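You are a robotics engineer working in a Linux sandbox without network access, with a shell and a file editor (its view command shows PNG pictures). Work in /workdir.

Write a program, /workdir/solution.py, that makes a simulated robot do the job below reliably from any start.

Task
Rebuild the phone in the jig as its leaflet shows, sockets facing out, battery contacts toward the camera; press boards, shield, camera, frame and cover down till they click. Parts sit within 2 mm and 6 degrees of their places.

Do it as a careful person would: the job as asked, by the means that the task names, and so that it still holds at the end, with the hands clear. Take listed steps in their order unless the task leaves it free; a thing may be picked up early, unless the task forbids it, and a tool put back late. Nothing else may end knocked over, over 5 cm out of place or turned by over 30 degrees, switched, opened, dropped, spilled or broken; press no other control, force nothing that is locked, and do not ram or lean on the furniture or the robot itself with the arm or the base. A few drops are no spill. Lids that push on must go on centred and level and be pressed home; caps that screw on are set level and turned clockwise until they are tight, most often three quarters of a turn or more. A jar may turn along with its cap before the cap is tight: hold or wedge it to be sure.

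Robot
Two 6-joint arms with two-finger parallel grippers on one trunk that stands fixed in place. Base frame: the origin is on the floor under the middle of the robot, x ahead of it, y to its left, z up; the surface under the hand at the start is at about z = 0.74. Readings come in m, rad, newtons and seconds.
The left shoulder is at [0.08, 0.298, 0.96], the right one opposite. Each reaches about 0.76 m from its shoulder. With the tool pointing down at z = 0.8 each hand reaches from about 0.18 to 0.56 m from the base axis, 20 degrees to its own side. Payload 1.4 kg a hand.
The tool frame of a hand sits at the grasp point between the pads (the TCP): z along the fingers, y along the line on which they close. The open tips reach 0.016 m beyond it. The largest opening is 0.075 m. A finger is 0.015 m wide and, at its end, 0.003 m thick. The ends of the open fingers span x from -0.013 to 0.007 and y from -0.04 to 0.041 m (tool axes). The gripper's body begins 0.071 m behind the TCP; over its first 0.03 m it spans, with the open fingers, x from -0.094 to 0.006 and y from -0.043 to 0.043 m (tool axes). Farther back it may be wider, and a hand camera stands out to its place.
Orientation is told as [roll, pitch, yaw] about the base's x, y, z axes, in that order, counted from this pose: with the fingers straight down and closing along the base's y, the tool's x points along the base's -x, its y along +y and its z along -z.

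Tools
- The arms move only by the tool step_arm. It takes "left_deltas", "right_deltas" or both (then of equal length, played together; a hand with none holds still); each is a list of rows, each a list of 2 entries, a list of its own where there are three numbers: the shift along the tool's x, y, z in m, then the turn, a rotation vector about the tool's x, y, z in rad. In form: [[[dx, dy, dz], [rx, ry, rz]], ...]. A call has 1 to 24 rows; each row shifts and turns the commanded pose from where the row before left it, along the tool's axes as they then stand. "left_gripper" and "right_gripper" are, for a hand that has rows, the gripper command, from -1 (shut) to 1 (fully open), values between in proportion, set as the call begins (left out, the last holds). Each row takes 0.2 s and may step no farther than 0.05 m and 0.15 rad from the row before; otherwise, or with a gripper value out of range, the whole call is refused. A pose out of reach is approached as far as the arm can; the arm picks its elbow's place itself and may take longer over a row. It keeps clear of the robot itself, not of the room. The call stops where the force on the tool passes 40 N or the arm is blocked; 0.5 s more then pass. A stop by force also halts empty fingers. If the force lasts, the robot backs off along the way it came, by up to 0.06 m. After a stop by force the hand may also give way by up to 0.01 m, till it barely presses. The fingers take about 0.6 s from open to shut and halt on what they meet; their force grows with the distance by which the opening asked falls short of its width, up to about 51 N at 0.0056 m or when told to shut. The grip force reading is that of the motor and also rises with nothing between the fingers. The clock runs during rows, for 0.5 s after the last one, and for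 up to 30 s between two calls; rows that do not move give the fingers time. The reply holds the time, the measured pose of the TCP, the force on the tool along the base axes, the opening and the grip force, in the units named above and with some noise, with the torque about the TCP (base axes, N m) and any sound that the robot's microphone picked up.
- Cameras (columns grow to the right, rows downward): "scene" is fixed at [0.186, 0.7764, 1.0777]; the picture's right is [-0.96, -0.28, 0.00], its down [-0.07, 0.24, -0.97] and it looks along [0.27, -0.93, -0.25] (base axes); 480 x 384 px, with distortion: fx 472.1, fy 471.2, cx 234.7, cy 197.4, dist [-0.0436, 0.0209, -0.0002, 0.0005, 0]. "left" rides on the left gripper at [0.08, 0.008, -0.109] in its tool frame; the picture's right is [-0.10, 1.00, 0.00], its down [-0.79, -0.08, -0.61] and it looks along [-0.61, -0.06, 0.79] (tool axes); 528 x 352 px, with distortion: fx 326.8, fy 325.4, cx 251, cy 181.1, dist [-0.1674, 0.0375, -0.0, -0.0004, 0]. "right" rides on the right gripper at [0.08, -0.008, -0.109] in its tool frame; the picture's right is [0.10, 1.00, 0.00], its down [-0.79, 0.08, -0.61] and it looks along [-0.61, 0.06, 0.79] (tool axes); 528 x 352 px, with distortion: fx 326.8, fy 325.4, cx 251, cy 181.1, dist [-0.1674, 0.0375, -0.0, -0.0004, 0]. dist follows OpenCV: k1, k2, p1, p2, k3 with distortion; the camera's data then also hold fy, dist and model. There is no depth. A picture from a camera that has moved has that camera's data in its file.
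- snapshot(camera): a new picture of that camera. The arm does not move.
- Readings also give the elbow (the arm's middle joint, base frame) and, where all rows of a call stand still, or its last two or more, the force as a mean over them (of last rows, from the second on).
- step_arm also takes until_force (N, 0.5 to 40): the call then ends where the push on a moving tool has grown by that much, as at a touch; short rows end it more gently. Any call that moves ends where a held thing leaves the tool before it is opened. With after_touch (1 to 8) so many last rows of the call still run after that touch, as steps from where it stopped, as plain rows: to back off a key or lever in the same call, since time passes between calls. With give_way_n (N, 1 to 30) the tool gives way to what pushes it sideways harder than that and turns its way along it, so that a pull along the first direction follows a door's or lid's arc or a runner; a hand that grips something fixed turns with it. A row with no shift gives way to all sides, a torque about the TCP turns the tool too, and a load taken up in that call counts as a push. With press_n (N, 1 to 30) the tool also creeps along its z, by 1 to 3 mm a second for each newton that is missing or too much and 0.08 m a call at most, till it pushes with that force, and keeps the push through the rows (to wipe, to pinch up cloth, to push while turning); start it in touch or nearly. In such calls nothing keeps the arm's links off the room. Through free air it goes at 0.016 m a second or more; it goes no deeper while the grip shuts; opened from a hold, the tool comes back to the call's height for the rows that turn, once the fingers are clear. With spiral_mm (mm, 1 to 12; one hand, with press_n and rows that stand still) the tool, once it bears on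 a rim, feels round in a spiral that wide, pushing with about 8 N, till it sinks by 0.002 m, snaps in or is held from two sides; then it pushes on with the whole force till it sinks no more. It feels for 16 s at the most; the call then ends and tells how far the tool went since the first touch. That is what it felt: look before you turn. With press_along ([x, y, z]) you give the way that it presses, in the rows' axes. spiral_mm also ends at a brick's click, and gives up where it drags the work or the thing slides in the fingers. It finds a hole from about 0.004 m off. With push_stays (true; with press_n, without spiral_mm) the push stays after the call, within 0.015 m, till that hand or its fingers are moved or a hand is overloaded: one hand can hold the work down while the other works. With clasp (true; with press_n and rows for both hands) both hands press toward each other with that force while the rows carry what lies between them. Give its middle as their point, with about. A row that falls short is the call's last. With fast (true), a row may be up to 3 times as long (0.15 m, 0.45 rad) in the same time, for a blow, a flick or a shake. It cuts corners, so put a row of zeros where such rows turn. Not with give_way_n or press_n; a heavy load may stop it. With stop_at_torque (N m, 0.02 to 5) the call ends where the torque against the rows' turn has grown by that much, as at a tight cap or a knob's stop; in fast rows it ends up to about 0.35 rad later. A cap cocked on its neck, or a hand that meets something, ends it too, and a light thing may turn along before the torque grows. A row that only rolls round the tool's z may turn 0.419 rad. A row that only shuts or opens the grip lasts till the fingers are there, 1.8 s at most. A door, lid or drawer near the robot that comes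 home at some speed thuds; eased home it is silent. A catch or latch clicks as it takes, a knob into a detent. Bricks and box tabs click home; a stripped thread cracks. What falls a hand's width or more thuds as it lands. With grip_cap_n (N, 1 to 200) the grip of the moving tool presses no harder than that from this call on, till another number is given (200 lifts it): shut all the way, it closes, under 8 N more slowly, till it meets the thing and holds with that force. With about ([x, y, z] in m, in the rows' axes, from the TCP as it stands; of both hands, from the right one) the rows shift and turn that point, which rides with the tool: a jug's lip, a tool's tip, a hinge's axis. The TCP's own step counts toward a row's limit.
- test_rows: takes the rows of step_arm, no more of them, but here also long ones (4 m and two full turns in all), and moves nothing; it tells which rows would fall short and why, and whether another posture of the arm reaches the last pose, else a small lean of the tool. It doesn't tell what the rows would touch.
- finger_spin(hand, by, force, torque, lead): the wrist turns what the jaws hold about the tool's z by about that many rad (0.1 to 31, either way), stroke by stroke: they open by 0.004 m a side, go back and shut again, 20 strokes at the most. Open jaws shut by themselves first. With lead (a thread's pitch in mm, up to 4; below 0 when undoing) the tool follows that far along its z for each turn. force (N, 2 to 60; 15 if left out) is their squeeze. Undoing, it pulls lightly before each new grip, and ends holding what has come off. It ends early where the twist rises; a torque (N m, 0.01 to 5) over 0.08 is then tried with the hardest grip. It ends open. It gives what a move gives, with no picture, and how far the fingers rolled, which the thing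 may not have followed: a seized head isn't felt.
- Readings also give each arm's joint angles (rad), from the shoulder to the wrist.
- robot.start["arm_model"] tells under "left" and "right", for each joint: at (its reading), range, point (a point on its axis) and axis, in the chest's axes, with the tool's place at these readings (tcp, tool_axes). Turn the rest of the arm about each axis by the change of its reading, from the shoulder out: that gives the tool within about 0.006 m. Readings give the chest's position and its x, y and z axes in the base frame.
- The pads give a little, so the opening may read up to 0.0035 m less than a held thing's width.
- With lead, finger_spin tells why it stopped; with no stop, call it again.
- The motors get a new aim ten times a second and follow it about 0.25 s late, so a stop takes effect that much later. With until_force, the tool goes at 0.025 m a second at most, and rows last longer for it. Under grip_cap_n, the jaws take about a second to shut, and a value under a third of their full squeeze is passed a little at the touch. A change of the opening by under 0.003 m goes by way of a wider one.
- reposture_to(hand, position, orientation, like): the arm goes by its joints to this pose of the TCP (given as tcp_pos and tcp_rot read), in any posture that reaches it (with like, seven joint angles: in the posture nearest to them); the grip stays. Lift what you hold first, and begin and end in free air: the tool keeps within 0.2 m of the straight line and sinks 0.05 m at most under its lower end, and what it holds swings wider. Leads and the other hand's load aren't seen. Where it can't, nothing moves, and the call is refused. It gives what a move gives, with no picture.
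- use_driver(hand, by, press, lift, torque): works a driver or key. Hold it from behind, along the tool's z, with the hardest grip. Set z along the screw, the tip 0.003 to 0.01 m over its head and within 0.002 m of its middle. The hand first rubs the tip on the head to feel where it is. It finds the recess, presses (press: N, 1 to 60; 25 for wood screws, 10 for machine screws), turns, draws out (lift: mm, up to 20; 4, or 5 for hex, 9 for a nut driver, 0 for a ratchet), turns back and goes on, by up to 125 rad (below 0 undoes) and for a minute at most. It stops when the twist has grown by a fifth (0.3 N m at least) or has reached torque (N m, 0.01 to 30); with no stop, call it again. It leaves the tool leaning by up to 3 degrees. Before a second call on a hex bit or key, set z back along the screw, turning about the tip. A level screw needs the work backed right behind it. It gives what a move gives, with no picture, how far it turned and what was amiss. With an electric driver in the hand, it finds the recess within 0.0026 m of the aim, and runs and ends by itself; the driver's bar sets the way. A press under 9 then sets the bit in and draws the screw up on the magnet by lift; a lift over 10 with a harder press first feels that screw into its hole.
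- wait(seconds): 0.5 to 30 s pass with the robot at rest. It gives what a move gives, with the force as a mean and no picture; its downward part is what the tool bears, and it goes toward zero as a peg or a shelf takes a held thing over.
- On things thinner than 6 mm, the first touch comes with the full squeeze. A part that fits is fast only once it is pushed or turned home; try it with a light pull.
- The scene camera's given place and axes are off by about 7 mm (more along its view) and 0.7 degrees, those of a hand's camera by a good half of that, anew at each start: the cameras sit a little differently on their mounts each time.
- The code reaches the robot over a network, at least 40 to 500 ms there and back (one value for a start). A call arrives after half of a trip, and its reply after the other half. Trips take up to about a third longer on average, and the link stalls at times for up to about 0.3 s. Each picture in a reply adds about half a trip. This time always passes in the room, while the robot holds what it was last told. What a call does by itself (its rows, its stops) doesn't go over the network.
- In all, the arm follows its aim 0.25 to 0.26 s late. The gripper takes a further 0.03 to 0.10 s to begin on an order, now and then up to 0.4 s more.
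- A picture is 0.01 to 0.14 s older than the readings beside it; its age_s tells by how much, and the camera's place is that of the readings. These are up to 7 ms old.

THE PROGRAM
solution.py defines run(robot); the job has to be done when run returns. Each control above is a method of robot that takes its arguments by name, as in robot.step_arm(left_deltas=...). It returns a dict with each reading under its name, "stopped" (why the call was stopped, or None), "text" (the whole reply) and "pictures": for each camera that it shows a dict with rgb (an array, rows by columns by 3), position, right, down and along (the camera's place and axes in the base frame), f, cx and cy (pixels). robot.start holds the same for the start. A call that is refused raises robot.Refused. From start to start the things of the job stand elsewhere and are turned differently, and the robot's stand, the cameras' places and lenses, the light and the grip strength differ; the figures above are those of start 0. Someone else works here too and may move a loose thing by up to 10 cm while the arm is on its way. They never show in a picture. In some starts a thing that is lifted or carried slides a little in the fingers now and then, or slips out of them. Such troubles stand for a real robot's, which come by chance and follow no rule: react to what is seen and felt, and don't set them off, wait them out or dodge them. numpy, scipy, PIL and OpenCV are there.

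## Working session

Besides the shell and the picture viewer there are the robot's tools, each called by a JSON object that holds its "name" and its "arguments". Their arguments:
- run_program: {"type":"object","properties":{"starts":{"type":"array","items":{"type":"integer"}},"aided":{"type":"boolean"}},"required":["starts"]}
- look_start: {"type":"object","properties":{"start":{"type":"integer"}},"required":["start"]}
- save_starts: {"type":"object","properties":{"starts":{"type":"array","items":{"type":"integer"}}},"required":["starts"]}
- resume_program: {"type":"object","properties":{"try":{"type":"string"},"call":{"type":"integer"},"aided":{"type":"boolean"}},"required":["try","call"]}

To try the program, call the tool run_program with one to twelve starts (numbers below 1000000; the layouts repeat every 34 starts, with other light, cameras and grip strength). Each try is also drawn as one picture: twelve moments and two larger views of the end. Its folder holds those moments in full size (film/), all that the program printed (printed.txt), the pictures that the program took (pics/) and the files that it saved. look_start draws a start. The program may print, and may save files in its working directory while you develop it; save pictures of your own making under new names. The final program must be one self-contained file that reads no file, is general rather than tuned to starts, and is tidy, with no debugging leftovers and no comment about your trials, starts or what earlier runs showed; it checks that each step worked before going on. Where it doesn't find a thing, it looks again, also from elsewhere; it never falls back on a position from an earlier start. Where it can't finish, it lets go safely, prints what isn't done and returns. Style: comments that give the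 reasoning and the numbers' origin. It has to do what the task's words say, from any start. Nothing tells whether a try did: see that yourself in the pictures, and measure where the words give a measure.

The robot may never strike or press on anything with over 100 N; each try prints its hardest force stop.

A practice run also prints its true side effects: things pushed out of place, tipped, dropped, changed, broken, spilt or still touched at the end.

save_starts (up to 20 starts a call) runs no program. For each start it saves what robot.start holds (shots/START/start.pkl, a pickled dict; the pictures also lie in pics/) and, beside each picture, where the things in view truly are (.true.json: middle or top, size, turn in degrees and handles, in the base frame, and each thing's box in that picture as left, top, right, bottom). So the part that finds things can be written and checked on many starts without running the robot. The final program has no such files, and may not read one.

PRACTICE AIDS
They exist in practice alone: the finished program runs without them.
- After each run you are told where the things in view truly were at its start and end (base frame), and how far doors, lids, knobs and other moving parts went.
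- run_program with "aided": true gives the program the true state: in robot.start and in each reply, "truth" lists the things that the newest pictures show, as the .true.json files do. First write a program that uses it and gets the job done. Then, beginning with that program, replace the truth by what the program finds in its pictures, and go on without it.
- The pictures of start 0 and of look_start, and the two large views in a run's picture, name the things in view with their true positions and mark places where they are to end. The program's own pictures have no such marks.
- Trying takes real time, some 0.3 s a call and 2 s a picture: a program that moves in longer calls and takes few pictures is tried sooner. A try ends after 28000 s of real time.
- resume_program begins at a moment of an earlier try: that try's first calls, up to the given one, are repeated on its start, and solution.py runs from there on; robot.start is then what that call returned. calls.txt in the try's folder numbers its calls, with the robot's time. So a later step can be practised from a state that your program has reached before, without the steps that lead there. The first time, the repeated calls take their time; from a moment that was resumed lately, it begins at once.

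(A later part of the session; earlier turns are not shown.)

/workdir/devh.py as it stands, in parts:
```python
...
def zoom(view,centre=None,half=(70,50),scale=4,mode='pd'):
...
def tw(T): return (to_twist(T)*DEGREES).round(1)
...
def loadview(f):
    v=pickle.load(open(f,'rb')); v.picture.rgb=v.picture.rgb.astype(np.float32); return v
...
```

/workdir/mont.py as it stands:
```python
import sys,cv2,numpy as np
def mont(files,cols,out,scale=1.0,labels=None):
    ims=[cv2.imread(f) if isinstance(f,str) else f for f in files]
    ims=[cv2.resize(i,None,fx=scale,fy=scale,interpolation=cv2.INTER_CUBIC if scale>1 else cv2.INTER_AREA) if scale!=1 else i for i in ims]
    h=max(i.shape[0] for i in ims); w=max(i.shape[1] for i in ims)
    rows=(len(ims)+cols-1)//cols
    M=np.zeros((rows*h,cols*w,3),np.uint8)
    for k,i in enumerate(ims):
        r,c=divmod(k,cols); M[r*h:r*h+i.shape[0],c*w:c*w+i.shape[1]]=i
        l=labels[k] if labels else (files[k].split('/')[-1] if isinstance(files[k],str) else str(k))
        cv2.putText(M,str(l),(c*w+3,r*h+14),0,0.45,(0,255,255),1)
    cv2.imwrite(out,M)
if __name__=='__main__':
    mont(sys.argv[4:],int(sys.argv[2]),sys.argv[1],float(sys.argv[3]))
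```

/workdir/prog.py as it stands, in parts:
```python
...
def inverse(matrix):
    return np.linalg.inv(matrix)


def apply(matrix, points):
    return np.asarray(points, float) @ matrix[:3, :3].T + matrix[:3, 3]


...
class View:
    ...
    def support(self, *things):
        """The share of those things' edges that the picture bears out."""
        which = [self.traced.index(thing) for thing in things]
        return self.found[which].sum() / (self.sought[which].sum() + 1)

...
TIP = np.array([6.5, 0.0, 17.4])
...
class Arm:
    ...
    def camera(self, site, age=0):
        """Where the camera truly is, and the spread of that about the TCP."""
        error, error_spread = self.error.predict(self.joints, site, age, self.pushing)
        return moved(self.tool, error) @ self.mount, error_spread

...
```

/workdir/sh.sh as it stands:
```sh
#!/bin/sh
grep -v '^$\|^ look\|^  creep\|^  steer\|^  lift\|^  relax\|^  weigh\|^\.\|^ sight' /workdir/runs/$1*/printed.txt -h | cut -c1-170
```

{"name": "run_program", "arguments": {"starts": [78,79,80,82,84,85], "aided": true}}

```text
start 78: the program ran to its end; ended at 255 s after 128 calls; force stops 0; side effects: none; picture: runs/057_start78/film.png
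truly, at the start (base frame, m): blue earphone socket middle [0.394, 0.265, 0.756], turned -78.0 degrees; round gold buzzer motor middle [0.413, 0.171, 0.756], turned -78.0 degrees; black ringer speaker middle [0.364, 0.179, 0.756], turned -78.0 degrees; slim black battery middle [0.43, -0.114, 0.757], turned -21.0 degrees; teal logic board middle [0.448, 0.266, 0.756], turned -78.0 degrees; silver shield cover middle [0.48, 0.191, 0.753], turned -78.0 degrees; square camera module middle [0.403, 0.218, 0.758], turned -78.0 degrees; green port board middle [0.352, 0.242, 0.756], turned -78.0 degrees; white middle frame middle [0.543, -0.108, 0.755], turned -111.0 degrees; red back cover middle [0.508, -0.193, 0.755], turned -111.0 degrees; white parts board middle [0.419, 0.213, 0.747], turned -78.0 degrees; cracked display middle [0.453, 0.453, 0.756], turned -90.0 degrees; black spares board middle [0.453, 0.453, 0.747], turned -90.0 degrees; stripped grey chassis middle [0.523, 0.048, 0.767], turned -90.0 degrees; grey parts board middle [0.501, -0.141, 0.749], turned -111.0 degrees; red scrap tray middle [0.578, 0.438, 0.75], turned -90.0 degrees
truly, at the end (base frame, m): round gold buzzer motor middle [0.413, 0.171, 0.756], turned -78.0 degrees; slim black battery middle [0.43, -0.114, 0.757], turned -21.0 degrees; teal logic board middle [0.532, 0.048, 0.77], turned -90.0 degrees; silver shield cover middle [0.483, 0.186, 0.756], turned -78.0 degrees; white middle frame middle [0.543, -0.108, 0.755], turned -111.0 degrees; red back cover middle [0.508, -0.193, 0.755], turned -111.0 degrees; stripped grey chassis middle [0.523, 0.048, 0.767], turned -90.0 degrees; white parts board middle [0.419, 0.213, 0.747], turned -78.0 degrees; grey parts board middle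 [0.501, -0.141, 0.749], turned -111.0 degrees; phone rebuild leaflet middle [0.822, 0.007, 0.873], turned -90.0 degrees

start 79: the program ran to its end; ended at 658 s after 473 calls; force stops 0; side effects: none; picture: runs/057_start79/film.png
truly, at the start (base frame, m): blue earphone socket middle [0.54, 0.157, 0.756], turned -88.0 degrees; round gold buzzer motor middle [0.543, 0.061, 0.756], turned -88.0 degrees; black ringer speaker middle [0.496, 0.078, 0.756], turned -88.0 degrees; slim black battery middle [0.466, -0.296, 0.757], turned 34.0 degrees; teal logic board middle [0.594, 0.149, 0.756], turned -88.0 degrees; silver shield cover middle [0.613, 0.07, 0.753], turned -88.0 degrees; square camera module middle [0.541, 0.109, 0.758], turned -88.0 degrees; green port board middle [0.494, 0.142, 0.756], turned -88.0 degrees; white middle frame middle [0.525, -0.2, 0.755], turned -56.0 degrees; red back cover middle [0.575, -0.277, 0.755], turned -56.0 degrees; grey parts board middle [0.528, -0.253, 0.749], turned -56.0 degrees; stripped grey chassis middle [0.573, -0.052, 0.767], turned -90.0 degrees; cracked display middle [0.503, 0.353, 0.756], turned -90.0 degrees; white parts board middle [0.556, 0.102, 0.747], turned -88.0 degrees; black spares board middle [0.503, 0.353, 0.747], turned -90.0 degrees; red scrap tray middle [0.628, 0.338, 0.75], turned -90.0 degrees
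truly, at the end (base frame, m): blue earphone socket middle [0.664, -0.019, 0.742], turned -10.0 degrees; round gold buzzer motor middle [0.62, -0.069, 0.77], turned -77.0 degrees; black ringer speaker middle [0.496, 0.078, 0.756], turned -88.0 degrees; slim black battery middle [0.466, -0.296, 0.757], turned 34.0 degrees; teal logic board middle [0.582, -0.052, 0.77], turned -90.0 degrees; silver shield cover middle [0.597, -0.041, 0.771], turned -90.0 degrees; square camera module middle [0.619, -0.052, 0.771], turned -90.0 degrees; green port board middle [0.494, 0.142, 0.756], turned -88.0 degrees; white middle frame middle [0.524, -0.198, 0.755], turned -57.0 degrees; red back cover middle [0.575, -0.277, 0.755], turned -56.0 degrees; stripped grey chassis middle [0.573, -0.052, 0.767], turned -90.0 degrees; white parts board middle [0.556, 0.102, 0.747], turned -88.0 degrees; phone rebuild leaflet middle [0.82, 0.017, 0.873], turned -96.0 degrees; grey parts board middle [0.528, -0.253, 0.749], turned -56.0 degrees; red scrap tray middle [0.628, 0.338, 0.75], turned -90.0 degrees; black spares board middle [0.503, 0.353, 0.747], turned -90.0 degrees

start 80: the program ran to its end; ended at 1048 s after 859 calls; force stops 0; side effects: none; picture: runs/057_start80/film.png
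truly, at the start (base frame, m): blue earphone socket middle [0.426, 0.176, 0.756], turned -76.0 degrees; round gold buzzer motor middle [0.45, 0.083, 0.756], turned -76.0 degrees; black ringer speaker middle [0.401, 0.089, 0.756], turned -76.0 degrees; slim black battery middle [0.393, -0.195, 0.757], turned -27.0 degrees; teal logic board middle [0.48, 0.179, 0.756], turned -76.0 degrees; silver shield cover middle [0.516, 0.106, 0.753], turned -76.0 degrees; square camera module middle [0.438, 0.129, 0.758], turned -76.0 degrees; green port board middle [0.385, 0.151, 0.756], turned -76.0 degrees; white middle frame middle [0.506, -0.201, 0.755], turned -117.0 degrees; red back cover middle [0.462, -0.282, 0.755], turned -117.0 degrees; white parts board middle [0.453, 0.125, 0.747], turned -76.0 degrees; grey parts board middle [0.461, -0.23, 0.749], turned -117.0 degrees; stripped grey chassis middle [0.573, -0.052, 0.767], turned -90.0 degrees; cracked display middle [0.503, 0.353, 0.756], turned -90.0 degrees; black spares board middle [0.503, 0.353, 0.747], turned -90.0 degrees; red scrap tray middle [0.628, 0.338, 0.75], turned -90.0 degrees
truly, at the end (base frame, m): blue earphone socket middle [0.619, -0.035, 0.77], turned -90.0 degrees; round gold buzzer motor middle [0.467, 0.089, 0.748], turned -74.0 degrees; black ringer speaker middle [0.525, -0.066, 0.77], turned -90.0 degrees; teal logic board middle [0.582, -0.052, 0.77], turned -90.0 degrees; silver shield cover middle [0.596, -0.041, 0.771], turned -91.0 degrees; square camera module middle [0.619, -0.052, 0.771], turned -90.0 degrees; white middle frame middle [0.573, -0.052, 0.77], turned -90.0 degrees; red back cover middle [0.573, -0.052, 0.773], turned -90.0 degrees; grey parts board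 middle [0.461, -0.23, 0.749], turned -117.0 degrees; cracked display middle [0.503, 0.353, 0.756], turned -90.0 degrees; black spares board middle [0.503, 0.353, 0.747], turned -90.0 degrees; white key mat middle [0.534, 0.488, 0.778], turned -90.0 degrees; white parts board middle [0.453, 0.125, 0.747], turned -76.0 degrees; orange front cover middle [0.558, 0.488, 0.776], turned -90.0 degrees; green keypad phone body middle [0.558, 0.488, 0.771], turned -90.0 degrees; new display middle [0.582, 0.488, 0.776], turned -90.0 degrees

start 82: the program ran to its end; ended at 1647 s after 1530 calls; force stops 0; side effects: none; picture: runs/057_start82/film.png
truly, at the start (base frame, m): blue earphone socket middle [0.454, 0.184, 0.756], turned -62.0 degrees; round gold buzzer motor middle [0.499, 0.099, 0.756], turned -62.0 degrees; black ringer speaker middle [0.45, 0.094, 0.756], turned -62.0 degrees; slim black battery middle [0.407, -0.221, 0.757], turned 8.0 degrees; teal logic board middle [0.506, 0.201, 0.756], turned -62.0 degrees; silver shield cover middle [0.558, 0.138, 0.753], turned -62.0 degrees; square camera module middle [0.476, 0.142, 0.758], turned -62.0 degrees; green port board middle [0.42, 0.15, 0.756], turned -62.0 degrees; white middle frame middle [0.502, -0.161, 0.755], turned -82.0 degrees; red back cover middle [0.513, -0.253, 0.755], turned -82.0 degrees; white parts board middle [0.492, 0.141, 0.747], turned -62.0 degrees; grey parts board middle [0.482, -0.211, 0.749], turned -82.0 degrees; cracked display middle [0.503, 0.353, 0.756], turned -90.0 degrees; black spares board middle [0.503, 0.353, 0.747], turned -90.0 degrees; stripped grey chassis middle [0.573, -0.052, 0.767], turned -90.0 degrees; white key mat middle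 [0.534, 0.488, 0.778], turned -90.0 degrees
truly, at the end (base frame, m): teal logic board middle [0.582, -0.052, 0.77], turned -90.0 degrees; silver shield cover middle [0.597, -0.041, 0.771], turned -90.0 degrees; square camera module middle [0.693, -0.041, 0.744], turned 138.0 degrees; white middle frame middle [0.573, -0.052, 0.77], turned -90.0 degrees; red back cover middle [0.573, -0.052, 0.773], turned -90.0 degrees; cracked display middle [0.503, 0.353, 0.756], turned -90.0 degrees; black spares board middle [0.503, 0.353, 0.747], turned -90.0 degrees; grey parts board middle [0.482, -0.211, 0.749], turned -82.0 degrees; white parts board middle [0.493, 0.141, 0.747], turned -62.0 degrees

start 84: the program ran to its end; ended at 184 s after 115 calls; force stops 0; side effects: none; picture: runs/057_start84/film.png
truly, at the start (base frame, m): blue earphone socket middle [0.446, 0.203, 0.756], turned -102.0 degrees; round gold buzzer motor middle [0.426, 0.11, 0.756], turned -102.0 degrees; black ringer speaker middle [0.385, 0.137, 0.756], turned -102.0 degrees; slim black battery middle [0.356, -0.185, 0.757], turned -13.0 degrees; teal logic board middle [0.496, 0.183, 0.756], turned -102.0 degrees; silver shield cover middle [0.496, 0.101, 0.753], turned -102.0 degrees; square camera module middle [0.436, 0.156, 0.758], turned -102.0 degrees; green port board middle [0.398, 0.199, 0.756], turned -102.0 degrees; white middle frame middle [0.467, -0.163, 0.755], turned -103.0 degrees; red back cover middle [0.444, -0.253, 0.755], turned -103.0 degrees; white parts board middle [0.448, 0.146, 0.747], turned -102.0 degrees; grey parts board middle [0.43, -0.202, 0.749], turned -103.0 degrees; cracked display middle [0.453, 0.353, 0.756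], turned -90.0 degrees; stripped grey chassis middle [0.523, -0.052, 0.767], turned -90.0 degrees; black spares board middle [0.453, 0.353, 0.747], turned -90.0 degrees; red scrap tray middle [0.578, 0.338, 0.75], turned -90.0 degrees
truly, at the end (base frame, m): blue earphone socket middle [0.446, 0.203, 0.756], turned -102.0 degrees; round gold buzzer motor middle [0.426, 0.11, 0.756], turned -102.0 degrees; black ringer speaker middle [0.385, 0.137, 0.756], turned -102.0 degrees; slim black battery middle [0.356, -0.185, 0.757], turned -13.0 degrees; teal logic board middle [0.532, -0.052, 0.77], turned -90.0 degrees; silver shield cover middle [0.496, 0.109, 0.752], turned -102.0 degrees; square camera module middle [0.436, 0.156, 0.758], turned -102.0 degrees; green port board middle [0.398, 0.199, 0.756], turned -102.0 degrees; white middle frame middle [0.467, -0.163, 0.755], turned -103.0 degrees; red back cover middle [0.444, -0.253, 0.755], turned -103.0 degrees; white parts board middle [0.448, 0.146, 0.747], turned -102.0 degrees; stripped grey chassis middle [0.523, -0.052, 0.767], turned -90.0 degrees; cracked display middle [0.453, 0.353, 0.756], turned -90.0 degrees; red scrap tray middle [0.578, 0.338, 0.75], turned -90.0 degrees; black spares board middle [0.453, 0.353, 0.747], turned -90.0 degrees; grey parts board middle [0.43, -0.202, 0.749], turned -103.0 degrees

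start 85: the program ran to its end; ended at 182 s after 125 calls; force stops 0; side effects: none; picture: runs/057_start85/film.png
truly, at the start (base frame, m): blue earphone socket middle [0.465, 0.287, 0.756], turned -100.0 degrees; round gold buzzer motor middle [0.448, 0.192, 0.756], turned -100.0 degrees; black ringer speaker middle [0.406, 0.218, 0.756], turned -100.0 degrees; slim black battery middle [0.42, -0.136, 0.757], turned 14.0 degrees; teal logic board middle [0.516, 0.267, 0.756], turned -100.0 degrees; silver shield cover middle [0.518, 0.186, 0.753], turned -100.0 degrees; square camera module middle [0.456, 0.239, 0.758], turned -100.0 degrees; green port board middle [0.417, 0.281, 0.756], turned -100.0 degrees; white middle frame middle [0.51, -0.067, 0.755], turned -76.0 degrees; red back cover middle [0.529, -0.157, 0.755], turned -76.0 degrees; cracked display middle [0.453, 0.453, 0.756], turned -90.0 degrees; black spares board middle [0.453, 0.453, 0.747], turned -90.0 degrees; white parts board middle [0.469, 0.229, 0.747], turned -100.0 degrees; stripped grey chassis middle [0.523, 0.048, 0.767], turned -90.0 degrees; grey parts board middle [0.494, -0.118, 0.749], turned -76.0 degrees; white key mat middle [0.484, 0.588, 0.778], turned -90.0 degrees
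truly, at the end (base frame, m): blue earphone socket middle [0.465, 0.287, 0.756], turned -100.0 degrees; round gold buzzer motor middle [0.448, 0.192, 0.756], turned -100.0 degrees; black ringer speaker middle [0.406, 0.218, 0.756], turned -100.0 degrees; slim black battery middle [0.42, -0.136, 0.757], turned 14.0 degrees; teal logic board middle [0.532, 0.048, 0.77], turned -90.0 degrees; silver shield cover middle [0.52, 0.182, 0.754], turned -104.0 degrees; square camera module middle [0.456, 0.239, 0.758], turned -100.0 degrees; green port board middle [0.417, 0.281, 0.756], turned -100.0 degrees; white middle frame middle [0.51, -0.067, 0.755], turned -76.0 degrees; red back cover middle [0.529, -0.157, 0.755], turned -76.0 degrees; stripped grey chassis middle [0.523, 0.048, 0.767], turned -90.0 degrees; grey parts board middle [0.494, -0.118, 0.749], turned -76.0 degrees; white parts board middle [0.469, 0.229, 0.747], turned -100.0 degrees; phone rebuild leaflet middle [0.769, 0.027, 0.873], turned -102.0 degrees; red scrap tray middle [0.578, 0.438, 0.75], turned -90.0 degrees; cracked display middle [0.453, 0.453, 0.756], turned -90.0 degrees
```

```bash
cd /workdir; for s in 78 84 85; do echo "######## $s"; ./sh.sh 057_start$s | head -48; done
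```

```text
######## 78
===== logic board
pick[6] logic board left 0 25
picked[22] tip [-0.   0.   1.4] rot [-1.   0.5 -0.1] 15.0
hover[30]  edge [ 0.   0.5  3.7 -0.7  0.3  0. ] F [0.9 0.6 1.4] tips [12.9 14.8  1.4] 15.0
   [34] t=58.3  ['heard: snap']
rubbed[34]  edge [ 0.2 -0.7  0.5 -0.9  0.3  0.3] F [-5.   3.1  0. ] tips [12.9 14.8  1.4] 15.0
INSPECT[43] logic board [ 0.1  0.1 -0.3  0.1 -0.3  0.1] sd [0.1 0.2 0.2 0.3 0.2 0.2] True 0
   TRUTH[43] logic board xy [-0.   0.2] yaw 0.0 tilt 0 [0.768, 0.772] chassis [0.523, 0.048, 0.767] -90.0
The logic board has clicked in 0.3 mm and 0.4 degrees off its place.
===== shield
pick[43] shield left 0 25
no good hold of the shield
RECOVER[58] 27.799999999999997
   TRUTH[58] shield xy [-132.   -66.6] yaw 11.0 tilt 0 [0.752, 0.755] chassis [0.523, 0.048, 0.767] -90.0
pick[61] shield left 0 25
no good hold of the shield
RECOVER[74] 27.799999999999997
   TRUTH[74] shield xy [-127.   -63.6] yaw 12.0 tilt 65 [0.746, 0.766] chassis [0.523, 0.048, 0.767] -90.0
pick[77] shield left 0 25
the shield is not where it was
RECOVER[80] 27.799999999999997
   TRUTH[80] shield xy [-127.   -63.6] yaw 12.0 tilt 65 [0.746, 0.766] chassis [0.523, 0.048, 0.767] -90.0
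SEARCH[80]
FOUND[90] [459.4 278.1 753.9   0.8  -0.1 -78.3]
   TRUTH[90] shield xy [-127.   -63.6] yaw 12.0 tilt 65 [0.746, 0.766] chassis [0.523, 0.048, 0.767] -90.0
pick[90] shield left 0 25
the shield is not where it was
RECOVER[109] 28.299999999999997
   TRUTH[109] shield xy [-127.   -63.6] yaw 12.0 tilt 65 [0.746, 0.766] chassis [0.523, 0.048, 0.767] -90.0
SEARCH[113]
FOUND[125] [450.1  82.7 747.5   1.5  -2.9 -89.1]
   TRUTH[125] shield xy [-127.   -63.6] yaw 12.0 tilt 65 [0.746, 0.766] chassis [0.523, 0.048, 0.767] -90.0
pick[125] shield left 0 25
the shield is not where it was
RECOVER[128] 23.8
   TRUTH[128] shield xy [-127.   -63.6] yaw 12.0 tilt 65 [0.746, 0.766] chassis [0.523, 0.048, 0.767] -90.0
SEARCH[128]
Traceback (most recent call last):
  File "/workdir/devh.py", line 155, in main
    if J.bench.parts[i] not in J.bench.built: J.install(J.bench.parts[i])
                                              ~~~~~~~~~^^^^^^^^^^^^^^^^^^
  File "/workdir/devh.py", line 105, in g
    r=f(self,*a,**k)
  File "/workdir/prog.py", line 1775, in install
    self.bench.search(part)
    ~~~~~~~~~~~~~~~~~^^^^^^
  File "/workdir/devh.py", line 105, in g
    r=f(self,*a,**k)
######## 84
===== logic board
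pick[6] logic board left 0 40
picked[25] tip [-0.1  0.7  1.4] rot [ 0.1 -0.1 -0.2] 15.2
hover[33]  edge [-0.2  0.4  4.2 -0.6  0.1  0.2] F [-2.   3.1  0.6] tips [13.  15.2  1. ] 14.8
   [43] t=70.2  ['heard: snap']
rubbed[43]  edge [ 0.6 -0.5 -0.1 -0.9  0.2  0. ] F [-1.1  1.4  1.5] tips [13.  15.2  1. ] 14.8
INSPECT[52] logic board [ 0.1  0.  -0.3 -0.4 -0.8 -0.3] sd [0.2 0.2 0.2 0.2 0.2 0.2] True 0
   TRUTH[52] logic board xy [-0.   0.2] yaw 0.0 tilt 0 [0.768, 0.772] chassis [0.523, -0.052, 0.767] -90.0
The logic board has clicked in 0.3 mm and 1.0 degrees off its place.
===== shield
pick[52] shield left 0 35
no good hold of the shield
RECOVER[89] 28.9
   TRUTH[89] shield xy [-150.   -50.6] yaw -12.0 tilt 31 [0.746, 0.759] chassis [0.523, -0.052, 0.767] -90.0
pick[91] shield left 0 35
the shield is not where it was
RECOVER[94] 28.9
   TRUTH[94] shield xy [-150.   -50.6] yaw -12.0 tilt 31 [0.746, 0.759] chassis [0.523, -0.052, 0.767] -90.0
SEARCH[94]
FOUND[96] [491.3 110.1 753.7  -2.4  -1.1 -69.8]
   TRUTH[96] shield xy [-150.   -50.6] yaw -12.0 tilt 31 [0.746, 0.759] chassis [0.523, -0.052, 0.767] -90.0
pick[96] shield left 0 35
the shield is not where it was
RECOVER[103] 28.5
   TRUTH[103] shield xy [-150.   -50.6] yaw -12.0 tilt 31 [0.746, 0.759] chassis [0.523, -0.052, 0.767] -90.0
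SEARCH[106]
FOUND[112] [496.7 111.3 747.3   3.4  -1.6 -70.8]
   TRUTH[112] shield xy [-150.   -50.6] yaw -12.0 tilt 31 [0.746, 0.759] chassis [0.523, -0.052, 0.767] -90.0
pick[112] shield left 0 35
the shield is not where it was
RECOVER[115] 28.5
   TRUTH[115] shield xy [-150.   -50.6] yaw -12.0 tilt 31 [0.746, 0.759] chassis [0.523, -0.052, 0.767] -90.0
SEARCH[115]
Traceback (most recent call last):
  File "/workdir/devh.py", line 155, in main
    if J.bench.parts[i] not in J.bench.built: J.install(J.bench.parts[i])
                                              ~~~~~~~~~^^^^^^^^^^^^^^^^^^
  File "/workdir/devh.py", line 105, in g
    r=f(self,*a,**k)
  File "/workdir/prog.py", line 1775, in install
    self.bench.search(part)
    ~~~~~~~~~~~~~~~~~^^^^^^
  File "/workdir/devh.py", line 105, in g
    r=f(self,*a,**k)
  File "/workdir/devh.py", line 104, in g
    if before: before(self,*a,**k)
               ~~~~~~^^^^^^^^^^^^^
  File "/workdir/devh.py", line 134, in cnt2
######## 85
===== logic board
pick[3] logic board left 0 30
picked[18] tip [-0.1 -1.1  0.7] rot [ 0.1  0.2 -0.1] 15.0
hover[28]  edge [ 0.4  0.4  1.7 -0.1  0.2  0.2] F [ 2.9 -1.8  1.1] tips [12.9 13.7  0.5] 14.8
   [30] t=44.7  ['heard: snap']
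rubbed[30]  edge [-0.  -0.2 -0.4 -0.1  0.2  0.3] F [-0.7  1.   2.2] tips [12.9 13.7  0.5] 14.8
INSPECT[39] logic board [ 0.1 -0.2  0.  -0.3 -0.5 -0. ] sd [0.1 0.2 0.2 0.3 0.3 0.2] True 0
   TRUTH[39] logic board xy [-0.   0.2] yaw 0.0 tilt 0 [0.768, 0.772] chassis [0.523, 0.048, 0.767] -90.0
The logic board has clicked in 0.2 mm and 0.6 degrees off its place.
===== shield
pick[39] shield left 0 25
no good hold of the shield
RECOVER[67] 28.6
   TRUTH[67] shield xy [-123.   -26.6] yaw -14.0 tilt 9 [0.751, 0.757] chassis [0.523, 0.048, 0.767] -90.0
pick[70] shield left 0 25
the shield is not where it was
RECOVER[85] 28.6
   TRUTH[85] shield xy [-123.   -26.6] yaw -14.0 tilt 9 [0.751, 0.757] chassis [0.523, 0.048, 0.767] -90.0
SEARCH[88]
FOUND[96] [455.5  80.1 753.5  -0.4  -1.9 -90. ]
   TRUTH[96] shield xy [-123.   -26.6] yaw -14.0 tilt 9 [0.751, 0.757] chassis [0.523, 0.048, 0.767] -90.0
pick[96] shield left 0 25
the shield is not where it was
RECOVER[99] 24.5
   TRUTH[99] shield xy [-123.   -26.6] yaw -14.0 tilt 9 [0.751, 0.757] chassis [0.523, 0.048, 0.767] -90.0
SEARCH[99]
FOUND[101] [500.8  52.7 768.1   2.9  -2.7 -85.5]
   TRUTH[101] shield xy [-123.   -26.6] yaw -14.0 tilt 9 [0.751, 0.757] chassis [0.523, 0.048, 0.767] -90.0
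pick[101] shield left 0 25
the shield is not where it was
RECOVER[121] 23.900000000000002
   TRUTH[121] shield xy [-123.   -26.6] yaw -14.0 tilt 9 [0.751, 0.757] chassis [0.523, 0.048, 0.767] -90.0
SEARCH[125]
Traceback (most recent call last):
  File "/workdir/devh.py", line 155, in main
    if J.bench.parts[i] not in J.bench.built: J.install(J.bench.parts[i])
                                              ~~~~~~~~~^^^^^^^^^^^^^^^^^^
  File "/workdir/devh.py", line 105, in g
    r=f(self,*a,**k)
  File "/workdir/prog.py", line 1775, in install
    self.bench.search(part)
    ~~~~~~~~~~~~~~~~~^^^^^^
  File "/workdir/devh.py", line 105, in g
    r=f(self,*a,**k)
  File "/workdir/devh.py", line 104, in g
    if before: before(self,*a,**k)
               ~~~~~~^^^^^^^^^^^^^
  File "/workdir/devh.py", line 134, in cnt2
```

```bash
cd /workdir; for s in 78 84 85; do echo "######## $s"; sed -n '/===== shield/,/RECOVER/p' runs/057_start$s/printed.txt | cut -c1-260; done
```

```text
######## 78
===== shield
.ck 43 t=69.3 real=95
pick[43] shield left 0 25
 look[45] l 0.2s q0.84 d [-0.1  0.5 -0.6  0.   0.2 -0.1] whi0.86 shi0.69 fin0.85
  creep[50] (2.6 3.9 18.6) (0.2 1.0 4.6) (-1.6 -0.9 -1.5) (-1.6 -1.0 -1.8) (-1.2 0.1 -1.4) rot [ 0.  -0.1  0.1]
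 look[51] l 0.2s q0.86 d [ 0.3 -0.1  0.2  0.  -0.   0.1] whi0.88 shi0.73 buz0.84 fin0.85
  creep[54] (-1.1 0.4 6.0) (-1.0 1.0 5.1) (0.8 2.1 3.3) (-0.9 0.2 -0.1) rot [ 0.3 -0.3  0.3]
 look[55] l 0.1s q0.84 d [ 0.1 -0.2 -0.1 -0.  -0.  -0.1] whi0.87 shi0.72 cam0.66 buz0.90 fin0.83
 look[57] l 0.2s q0.84 d [ 0.3 -0.1  0.2  0.  -0.  -0. ] whi0.87 shi0.78 cam0.65 buz0.86 fin0.84
no good hold of the shield
RECOVER[58] 27.799999999999997
######## 84
===== shield
.ck 52 t=81.3 real=122
pick[52] shield left 0 35
 look[54] l 0.2s q0.75 d [ 0.2  0.8 -1.3  0.1  0.1 -0.1] whi0.74 shi0.80 fin0.65
  creep[57] (1.9 5.8 19.0) (-0.5 0.5 6.5) (-1.3 -1.7 -0.8) rot [0.3 0.  0.5]
 look[58] l 0.2s q0.67 d [ 0.4 -0.2  1.  -0.  -0.1  0.1] whi0.71 shi0.77 cam0.48 buz0.73 ear0.60 fin0.70
  creep[66] (-1.2 -1.2 7.3) (-0.9 -1.8 2.2) (-0.9 -2.0 0.9) (-0.5 -2.0 -0.8) (-0.6 -1.6 -1.5) (-1.0 -0.9 -1.1) (-1.0 -0.9 -1.1) (-0.6 0.7 -0.4) (-0.9 0.8 -0.2) rot [ 0.5 -0.2 -0. ]
 look[67] l 0.2s q0.66 d [-0.4 -0.2 -0.5  0.   0.1 -0.1] whi0.68 shi0.73 cam0.48 buz0.72 ear0.62 fin0.69
  creep[74] (-0.8 0.4 -0.8) (-0.6 0.4 -1.0) (-0.7 0.4 -0.8) (-0.5 0.3 -0.9) (-0.6 0.4 -0.7) (-0.4 0.3 -0.8) (-0.3 0.4 -0.6) (0.1 0.2 -0.4) rot [ 0.4 -0.2 -0.2]
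 look[75] l 0.2s q0.66 d [ 0.1  0.5 -0.5  0.   0.  -0. ] whi0.69 shi0.75 cam0.49 buz0.71 ear0.64 fin0.70
  creep[85] (-0.5 0.3 -0.7) (-0.2 0.2 -0.8) (-0.1 0.2 -0.6) (0.3 -1.4 -1.4) (0.6 -1.6 -1.4) (0.0 -1.6 -1.1) (0.5 -1.3 -0.8) (0.7 -1.1 -0.7) (0.9 0.3 0.4) (2.5 0.0 0.6) (1.2 0.3 0.2) rot [ 0.3 -0.   0.1]
 look[86] l 0.2s q0.67 d [-0.1 -0.2  0.   0.  -0.1  0. ] whi0.69 shi0.73 cam0.50 buz0.72 ear0.71 fin0.70
 look[88] l 0.4s q0.62 d [-0.1  0.1  0.   0.  -0.   0. ] whi0.66 shi0.39 cam0.48 buz0.71 ear0.67 fin0.72
no good hold of the shield
RECOVER[89] 28.9
######## 85
===== shield
.ck 39 t=55.6 real=90
pick[39] shield left 0 25
 look[41] l 0.1s q0.78 d [-0.1  0.7 -0.7 -0.   0.1 -0.2] whi0.79 shi0.73 fin0.77
  creep[44] (1.2 5.2 19.9) (-0.1 0.6 4.0) (-0.8 -1.3 -0.9) rot [ 0.3 -0.2  0.2]
 look[45] l 0.2s q0.82 d [ 0.4 -0.7  1.1 -0.  -0.2 -0. ] whi0.85 shi0.78 cam0.67 buz0.87 ear0.64 fin0.77
  creep[55] (-0.2 -0.7 7.3) (-1.5 0.6 2.7) (-1.1 -0.2 1.4) (-1.5 -0.7 0.2) (-1.5 -1.0 -0.6) (-0.8 -1.1 -0.7) (-1.1 1.1 -0.3) (-0.5 0.3 -1.6) (-0.4 0.6 -1.3) (-0.4 -0.2 -1.5) (-0.5 -0.6 -1.5) rot [ 0.5 -0.   0. ]
 look[56] l 0.2s q0.77 d [-0.2  0.2 -0.6  0.1  0.  -0. ] whi0.82 shi0.71 cam0.61 buz0.75 ear0.79 fin0.78
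  creep[63] (-0.7 -0.9 -2.2) (-0.6 -2.8 -2.8) (-0.2 -2.5 -2.1) (-0.1 0.9 1.1) (0.2 0.7 0.9) (0.2 0.7 0.9) (0.2 0.6 0.6) (0.2 -0.7 -0.2) rot [ 0.2 -0.1 -0.1]
 look[64] l 0.2s q0.79 d [ 0.3  0.5  0.   0.1 -0.   0. ] whi0.85 shi0.68 cam0.61 buz0.80 ear0.81 fin0.78
 look[66] l 0.3s q0.74 d [-0.2 -0.2 -0.2 -0.   0.1  0. ] whi0.81 shi0.25 cam0.62 buz0.79 ear0.90 fin0.80
no good hold of the shield
RECOVER[67] 28.6
```

```bash
cd /workdir; for s in 79 80 82; do echo "######## $s"; ./sh.sh 057_start$s | grep -v "^hover\|^rubbed\|TRUTH\|^hooked\|^  File\|^    \|^picked" | cut -c1-110 | head -75; done
```

```text
######## 79
===== logic board
pick[6] logic board left 0 50
   [36] t=63.7  ['heard: snap']
INSPECT[45] logic board [ 0.2  0.1 -0.2 -0.1 -0.4  0. ] sd [0.2 0.3 0.2 0.2 0.2 0.3] True 0
The logic board has clicked in 0.3 mm and 0.4 degrees off its place.
===== shield
pick[45] shield left 0 50
   [111] t=138.8  ['heard: snap']
   [113] t=142.4  ['heard: pop']
INSPECT[120] shield [0.3 0.  1.2 0.6 0.4 0.2] sd [0.2 0.3 0.1 0.4 0.5 0.8] True 1
The shield has clicked in 1.2 mm and 0.7 degrees off its place.
Something has popped; pressing the logic board again.
TOUCH[120] logic board
   [142] t=186.0  ['heard: snap']
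===== camera
pick[146] camera right 0 50
   [196] t=245.8  ['heard: snap']
INSPECT[205] camera [-0.1  0.1  0.   0.1  0.   0.4] sd [0.2 0.4 0.3 1.1 1.4 1.5] True 0
The camera has clicked in 0.1 mm and 0.4 degrees off its place.
===== buzzer
pick[205] buzzer right 0 35
INSPECT[286] buzzer [-0.   0.3  0.2  6.9  0.1  0. ] sd [0.2 0.2 0.2 0.6 0.7 0.8] False 0
The buzzer lies 0.4 mm and 6.9 degrees off its place.
===== earphone socket
pick[286] earphone socket left 0 50
TAMP[302]
TAMPED[330]
INSPECT[336] buzzer [-0.4 -0.7 -0.2  0.5 -0.1  0. ] sd [0.2 0.3 0.1 0.9 0.9 2. ] False 0
The buzzer lies 0.8 mm and 0.5 degrees off its place.
INSPECT[416] earphone socket [-0.   0.5 -0.1  0.   0.  -0.2] sd [1.  1.  0.7 4.  4.  3. ] False 0
the earphone socket is not in its place
RECOVER[416] 75.0
SEARCH[416]
FOUND[423] [ 527.8 -143.9  746.    -3.4    2.8  122. ]
pick[423] earphone socket right 90 45
the earphone socket is not where it was
RECOVER[438] 21.8
SEARCH[442]
FOUND[463] [652.5 -19.8 746.4  -0.9   1.3 -11.8]
pick[463] earphone socket left -90 50
the earphone socket is not where it was
RECOVER[469] 17.6
SEARCH[473]
Traceback (most recent call last):
RuntimeError: too many searches
END calls 473 real 915
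######## 80
===== logic board
pick[6] logic board right 0 50
   [47] t=85.2  ['heard: snap']
INSPECT[56] logic board [-0.2  0.1 -0.2 -0.5 -0.  -0. ] sd [0.2 0.3 0.2 0.2 0.2 0.2] True 0
The logic board has clicked in 0.3 mm and 0.5 degrees off its place.
===== shield
pick[56] shield right 0 40
   [109] t=159.3  ['heard: snap']
INSPECT[118] shield [-0.4  0.5 -0.4 -0.1  0.2 -0.2] sd [0.2 0.4 0.3 0.5 0.7 0.9] True 0
The shield has clicked in 0.7 mm and 0.4 degrees off its place.
===== camera
pick[118] camera right 0 40
   [182] t=241.8  ['heard: snap']
INSPECT[191] camera [-0.3  0.5 -0.1  1.1  0.5  0.4] sd [0.2 0.4 0.3 1.2 1.3 1.4] True 0
The camera has clicked in 0.5 mm and 1.3 degrees off its place.
===== buzzer
pick[191] buzzer right 0 35
   [216] t=283.8 stopped in row 2 (right hand): the held thing left the tool; the commanded pose is now the me
stopped in row 2 (right hand): the held thing left the tool; the commanded pose is now the measured one
RECOVER[216] 10.5
   [217] t=285.1 stopped in row 1 (right hand): the held thing left the tool; the commanded pose is now the me
stopped in row 1 (right hand): the held thing left the tool; the commanded pose is now the measured one
RECOVER[217] 8.4
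pick[220] buzzer right 0 35
no good hold of the buzzer
RECOVER[260] 18.9
pick[262] buzzer right 0 35
INSPECT[326] buzzer [-0.   0.1  0.   0.2 -0.  -0. ] sd [0.3 0.4 0.1 1.  1.  2. ] False 0
The buzzer lies 0.1 mm and 0.2 degrees off its place.
===== earphone socket
pick[326] earphone socket right 0 40
TAMP[340]
TAMPED[399]
INSPECT[407] buzzer [-0.1 -0.1  0.   0.1  0.  -0. ] sd [0.3 0.4 0.1 1.  1.  2. ] False 0
The buzzer lies 0.1 mm and 0.1 degrees off its place.
INSPECT[496] earphone socket [ 0.2 -0.1 -0.   0.3  0.1  0.4] sd [0.2 0.3 0.1 0.7 0.9 1.3] False 0
The earphone socket lies 0.3 mm and 0.5 degrees off its place.
===== port board
pick[496] port board right 0 25
   [560] t=678.9  ['heard: snap']
INSPECT[569] port board [ 0.   0.3  0.2  2.4 -0.6  0.3] sd [0.2 0.2 0.3 0.8 0.8 0.6] True 0
The port board has clicked in 0.3 mm and 2.5 degrees off its place.
===== speaker
pick[569] speaker right 0 20
INSPECT[662] speaker [-0.1  0.  -0.  -0.3 -0.4  0.1] sd [0.2 0.2 0.1 0.7 0.8 1.1] False 0
The speaker lies 0.1 mm and 0.5 degrees off its place.
===== frame
pick[662] frame right 0 30
   [744] t=891.4  ['heard: snap']
INSPECT[752] frame [-0.   0.1 -0.2 -0.2 -0.2 -0.2] sd [0.1 0.1 0.1 0.1 0.2 0.1] True 0
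The frame has clicked in 0.0 mm and 0.3 degrees off its place.
===== battery
pick[752] battery right 0 25
INSPECT[795] battery [ 0.1  0.3 -0.1  2.1 -1.  -0.8] sd [0.2 0.2 0.2 0.2 0.4 0.3] False 0
The battery lies 0.4 mm and 2.5 degrees off its place.
===== cover
pick[795] cover right 0 30
   [848] t=1029.9  ['heard: snap']
INSPECT[858] cover [ 0.4 -0.5  0.  -0.4 -0.3  0. ] sd [0.1 0.1 0.2 0.1 0.2 0.1] True 0
The cover has clicked in 0.6 mm and 0.5 degrees off its place.
END calls 859 real 1339
######## 82
===== logic board
pick[6] logic board left 0 50
   [45] t=66.7  ['heard: snap']
INSPECT[54] logic board [-0.2 -0.1  0.1 -1.2 -0.8 -0.7] sd [0.2 0.2 0.1 0.2 0.2 0.3] True 0
The logic board has clicked in 0.3 mm and 1.6 degrees off its place.
===== shield
pick[54] shield left 0 45
SETDOWN[83]
pick[101] shield left 0 45
   [142] t=164.1  ['heard: snap']
INSPECT[152] shield [-0.1 -0.1  0.1  0.1  0.2  0.2] sd [0.2 0.3 0.2 0.5 0.6 0.9] True 0
The shield has clicked in 0.2 mm and 0.3 degrees off its place.
===== camera
pick[152] camera right 0 45
no good hold of the camera
RECOVER[169] 20.2
pick[173] camera right 0 45
   [213] t=248.2  ['heard: snap']
   [216] t=252.2  ["right hand out of reach, approached as far as the arm can: row 1 (row 1: the arm can't tak
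INSPECT[222] camera [-0.1  0.2  0.1  1.4 -0.   1.1] sd [0.2 0.3 0.2 1.  1.2 1.4] True 0
The camera has clicked in 0.2 mm and 1.8 degrees off its place.
===== buzzer
pick[222] buzzer right 0 40
   [244] t=280.3 stopped in row 1 (right hand): the held thing left the tool; the commanded pose is now the me
stopped in row 1 (right hand): the held thing left the tool; the commanded pose is now the measured one
RECOVER[244] 10.200000000000001
   [279] t=310.9  ['heard: pop']
INSPECT[286] buzzer [-0.2  0.1  0.1  4.9  4.8 -0. ] sd [0.2 0.2 0.1 0.6 0.6 0.8] False 1
The buzzer lies 0.2 mm and 6.9 degrees off its place.
Something has popped; pressing the camera again.
TOUCH[286] camera
Something has popped; pressing the logic board again.
TOUCH[316] logic board
Something has popped; pressing the shield again.
TOUCH[342] shield
   [359] t=400.1  ['heard: pop']
Something has popped; pressing the camera again.
TOUCH[364] camera
===== earphone socket
pick[391] earphone socket right 0 45
TAMP[407]
TAMPED[431]
INSPECT[435] buzzer [ 0.1 -0.4 -0.1  0.5  0.3  0.1] sd [0.2 0.2 0.1 0.8 0.9 2. ] False 2
The buzzer lies 0.5 mm and 0.6 degrees off its place.
INSPECT[459] earphone socket [-0.2  0.2  0.1  0.2  0.7 -0.4] sd [0.2 0.3 0.1 0.6 0.8 0.8] False 2
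The earphone socket lies 0.3 mm and 0.8 degrees off its place.
Something has popped; pressing the shield again.
TOUCH[459] shield
Something has popped; pressing the camera again.
TOUCH[485] camera
Something has popped; pressing the logic board again.
TOUCH[512] logic board
   [542] t=600.0  ['heard: snap']
Something has popped; pressing the shield again.
TOUCH[548] shield
   [559] t=621.5  ['heard: pop']
Something has popped; pressing the camera again.
TOUCH[565] camera
===== port board
pick[598] port board right 0 30
   [639] t=705.6  ['heard: snap']
INSPECT[648] port board [-0.1  0.  -0.  -1.  -0.6 -0.7] sd [0.2 0.2 0.1 0.6 0.5 0.5] True 2
The port board has clicked in 0.1 mm and 1.4 degrees off its place.
Something has popped; pressing the port board again.
TOUCH[648] port board
Something has popped; pressing the logic board again.
TOUCH[680] logic board
   [711] t=780.3  ['heard: snap']
Something has popped; pressing the shield again.
TOUCH[719] shield
   [734] t=808.0  ['heard: pop']
Something has popped; pressing the camera again.
TOUCH[740] camera
Something has popped; pressing the port board again.
TOUCH[770] port board
```

```bash
cd /workdir; cat zz.py; cat > g1.py <<'E'
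import sys,glob
from devh import *
run=sys.argv[1]; a,b=int(sys.argv[2]),int(sys.argv[3]); name=sys.argv[4]
for f in sorted(glob.glob(f'runs/{run}/z/*.pkl'),key=lambda f:int(f.split('/')[-1][:-4])):
    n=int(f.split('/')[-1][:-4])
    if not a<=n<=b: continue
    v=loadview(f); P={t.name:(t,at) for t,at in v.placed}
    F,fa=P['fingers']; gap=2*np.abs(F.solids[0].corners[:,1]).min()
    k=[k for k in P if k.startswith(name)]
    if not k: print(n,'gap',round(gap,1)); continue
    t,at=P[k[0]]
    print(n,'gap',round(gap,1),'tips',apply(inverse(at)@fa,TIP).round(2),'part in room',tw(v.camera@at),'sup',round(v.support(t),2),'carried',t.carried, 'fing',tw(fa))
E
python3 g1.py 057_start78 43 80 shield; python3 g1.py 057_start84 52 95 shield; python3 g1.py 057_start85 39 70 shield
```

```text
"""zz.py RUN name|- mode half_x half_y scale cols looks..."""
import sys,glob
from devh import *
from mont import mont
run,name,mode,hx,hy,sc,cols=sys.argv[1:8]
ims=[zoom(loadview(glob.glob(f'runs/{run}*/z/{int(k):03d}.pkl')[0]),None if name=='-' else name,(int(hx),int(hy)),float(sc),mode) for k in sys.argv[8:]]
mont(ims,int(cols),'v/m.png',1,sys.argv[8:])
43 gap 74.6
45 gap 28.7 tips [ 2.3  -3.59 49.75] part in room [478.6 192.8 752.   -0.    0.  -78.3] sup 0.69 carried False fing [  1.5  -0.  127.7  28.2  31.1 -91.8]
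51 gap 28.7 tips [-1.1   0.41  7.43] part in room [478.6 192.8 752.   -0.    0.  -78.3] sup 0.73 carried False fing [  1.5  -0.  127.7  28.2  31.1 -91.8]
55 gap 28.7 tips [-0.67  0.27  1.38] part in room [478.6 192.8 752.   -0.    0.1 -78.2] sup 0.72 carried False fing [  1.4  -0.  127.8  28.2  31.1 -91.8]
57 gap 19.8 tips [-0.07 -1.44 -0.23] part in room [479.4 193.  752.   -0.2   0.2 -78.2] sup 0.78 carried False fing [  1.5  -0.1 127.8  28.2  31.1 -91.8]
63 gap 27.8 tips [-3.18 -4.36 48.66] part in room [478.1 192.9 752.   -0.3   0.4 -78.1] sup 0.68 carried False fing [  1.5  -0.  127.7  28.2  31.1 -91.8]
67 gap 27.8 tips [-0.71  0.29  9.14] part in room [478.1 192.9 752.   -0.1   0.5 -78.1] sup 0.68 carried False fing [  1.5  -0.  127.7  28.2  31.1 -91.8]
71 gap 27.8 tips [-0.1   0.14  1.65] part in room [478.1 192.9 752.   -0.1   0.6 -78.1] sup 0.69 carried False fing [  1.5  -0.1 127.8  28.2  31.1 -91.8]
73 gap 17.8 tips [-0.59  1.    1.63] part in room [477.5 192.1 751.9  -0.1   0.5 -77.8] sup 0.13 carried False fing [  1.5  -0.1 127.8  28.2  31.1 -91.8]
79 gap 27.8 tips [-3.57 -1.3  45.78] part in room [475.6 191.4 752.   -0.6   0.5 -76.5] sup 0.24 carried False fing [  1.5  -0.  127.8  28.2  31.1 -91.8]
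80 gap 27.8 tips [-1.96 -1.55 45.82] part in room [475.  193.  752.   -0.9   1.1 -79.1] sup 0.33 carried False fing [  1.5  -0.  127.7  28.2  31.1 -91.8]
52 gap 75.1
54 gap 28.5 tips [ 3.1  -2.26 39.75] part in room [ 495.1  101.9  752.    -0.    -0.  -100.5] sup 0.8 carried False fing [  0.4   0.7 142.5  28.6  30.9 -91.5]
58 gap 28.5 tips [-1.18 -1.2   8.76] part in room [ 495.   101.8  752.    -0.    -0.  -100.5] sup 0.77 carried False fing [  0.4   0.7 142.4  28.6  31.  -91.5]
67 gap 28.5 tips [-0.8   0.37  0.76] part in room [ 494.8  101.7  752.     0.    -0.  -100.6] sup 0.73 carried False fing [  0.4   0.7 142.4  28.6  31.  -91.5]
75 gap 28.5 tips [-0.54  0.33  0.79] part in room [ 494.7  101.6  752.     0.    -0.  -100.6] sup 0.75 carried False fing [  0.4   0.7 142.3  28.6  31.  -91.6]
86 gap 28.5 tips [1.52 0.27 1.95] part in room [ 494.7  101.6  752.     0.    -0.1 -100.7] sup 0.73 carried False fing [  0.4   0.7 142.3  28.6  31.  -91.6]
88 gap 17.8 tips [ 0.91 -4.18  2.39] part in room [499.4 100.3 752.1  -0.2  -0.1 -99.4] sup 0.39 carried False fing [  0.4   0.7 142.3  28.6  31.  -91.6]
93 gap 28.9 tips [-0.06 -3.33 37.8 ] part in room [499.1 100.5 752.2  -0.   -0.2 -98.6] sup 0.3 carried False fing [  0.4   0.8 142.4  28.6  31.  -91.6]
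94 gap 28.9 tips [-0.25 -2.85 37.85] part in room [499.  100.4 752.2   0.3  -0.4 -98.9] sup 0.27 carried False fing [  0.4   0.8 142.5  28.6  31.  -91.6]
39 gap 74.8
41 gap 28.6 tips [ 4.43 -2.65 52.56] part in room [523.8 182.8 752.   -0.    0.  -98.9] sup 0.73 carried False fing [ -2.1   1.7 133.5  28.8  31.6 -91.5]
45 gap 28.6 tips [-0.17 -0.78  8.87] part in room [523.7 182.7 752.   -0.    0.  -98.9] sup 0.78 carried False fing [ -2.1   1.7 133.5  28.8  31.5 -91.5]
56 gap 28.6 tips [-0.64 -0.82 -0.56] part in room [523.7 182.7 752.   -0.    0.  -98.9] sup 0.71 carried False fing [ -2.1   1.7 133.4  28.8  31.5 -91.5]
64 gap 28.6 tips [-0.29 -0.44  1.48] part in room [523.7 182.8 752.    0.    0.  -98.9] sup 0.68 carried False fing [ -2.    1.7 133.4  28.8  31.5 -91.4]
66 gap 17.5 tips [ 0.94 -0.92  1.48] part in room [524.2 182.8 752.    0.1  -0.1 -98.6] sup 0.25 carried False fing [ -2.    1.7 133.4  28.8  31.5 -91.5]
```

```bash
cd /workdir; cat > zz2.py <<'E'
"""zz2.py mode hx hy scale cols RUN:look ..."""
import sys,glob
from devh import *
from mont import mont
mode,hx,hy,sc,cols=sys.argv[1:6]
ims=[]
for a in sys.argv[6:]:
    run,k,*name=a.split(':')
    ims.append(zoom(loadview(sorted(glob.glob(f'runs/*{run}/z/{int(k):03d}.pkl'))[-1]),name[0] if name else None,(int(hx),int(hy)),float(sc),mode))
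mont(ims,int(cols),'v/m.png',1,sys.argv[6:])
E
python3 zz2.py p 55 40 4 4 start78:55 start78:57 start78:71 start78:73 start84:86 start84:88 start84:93 start85:56 start85:64 start85:66
```

```text
(no output)
```

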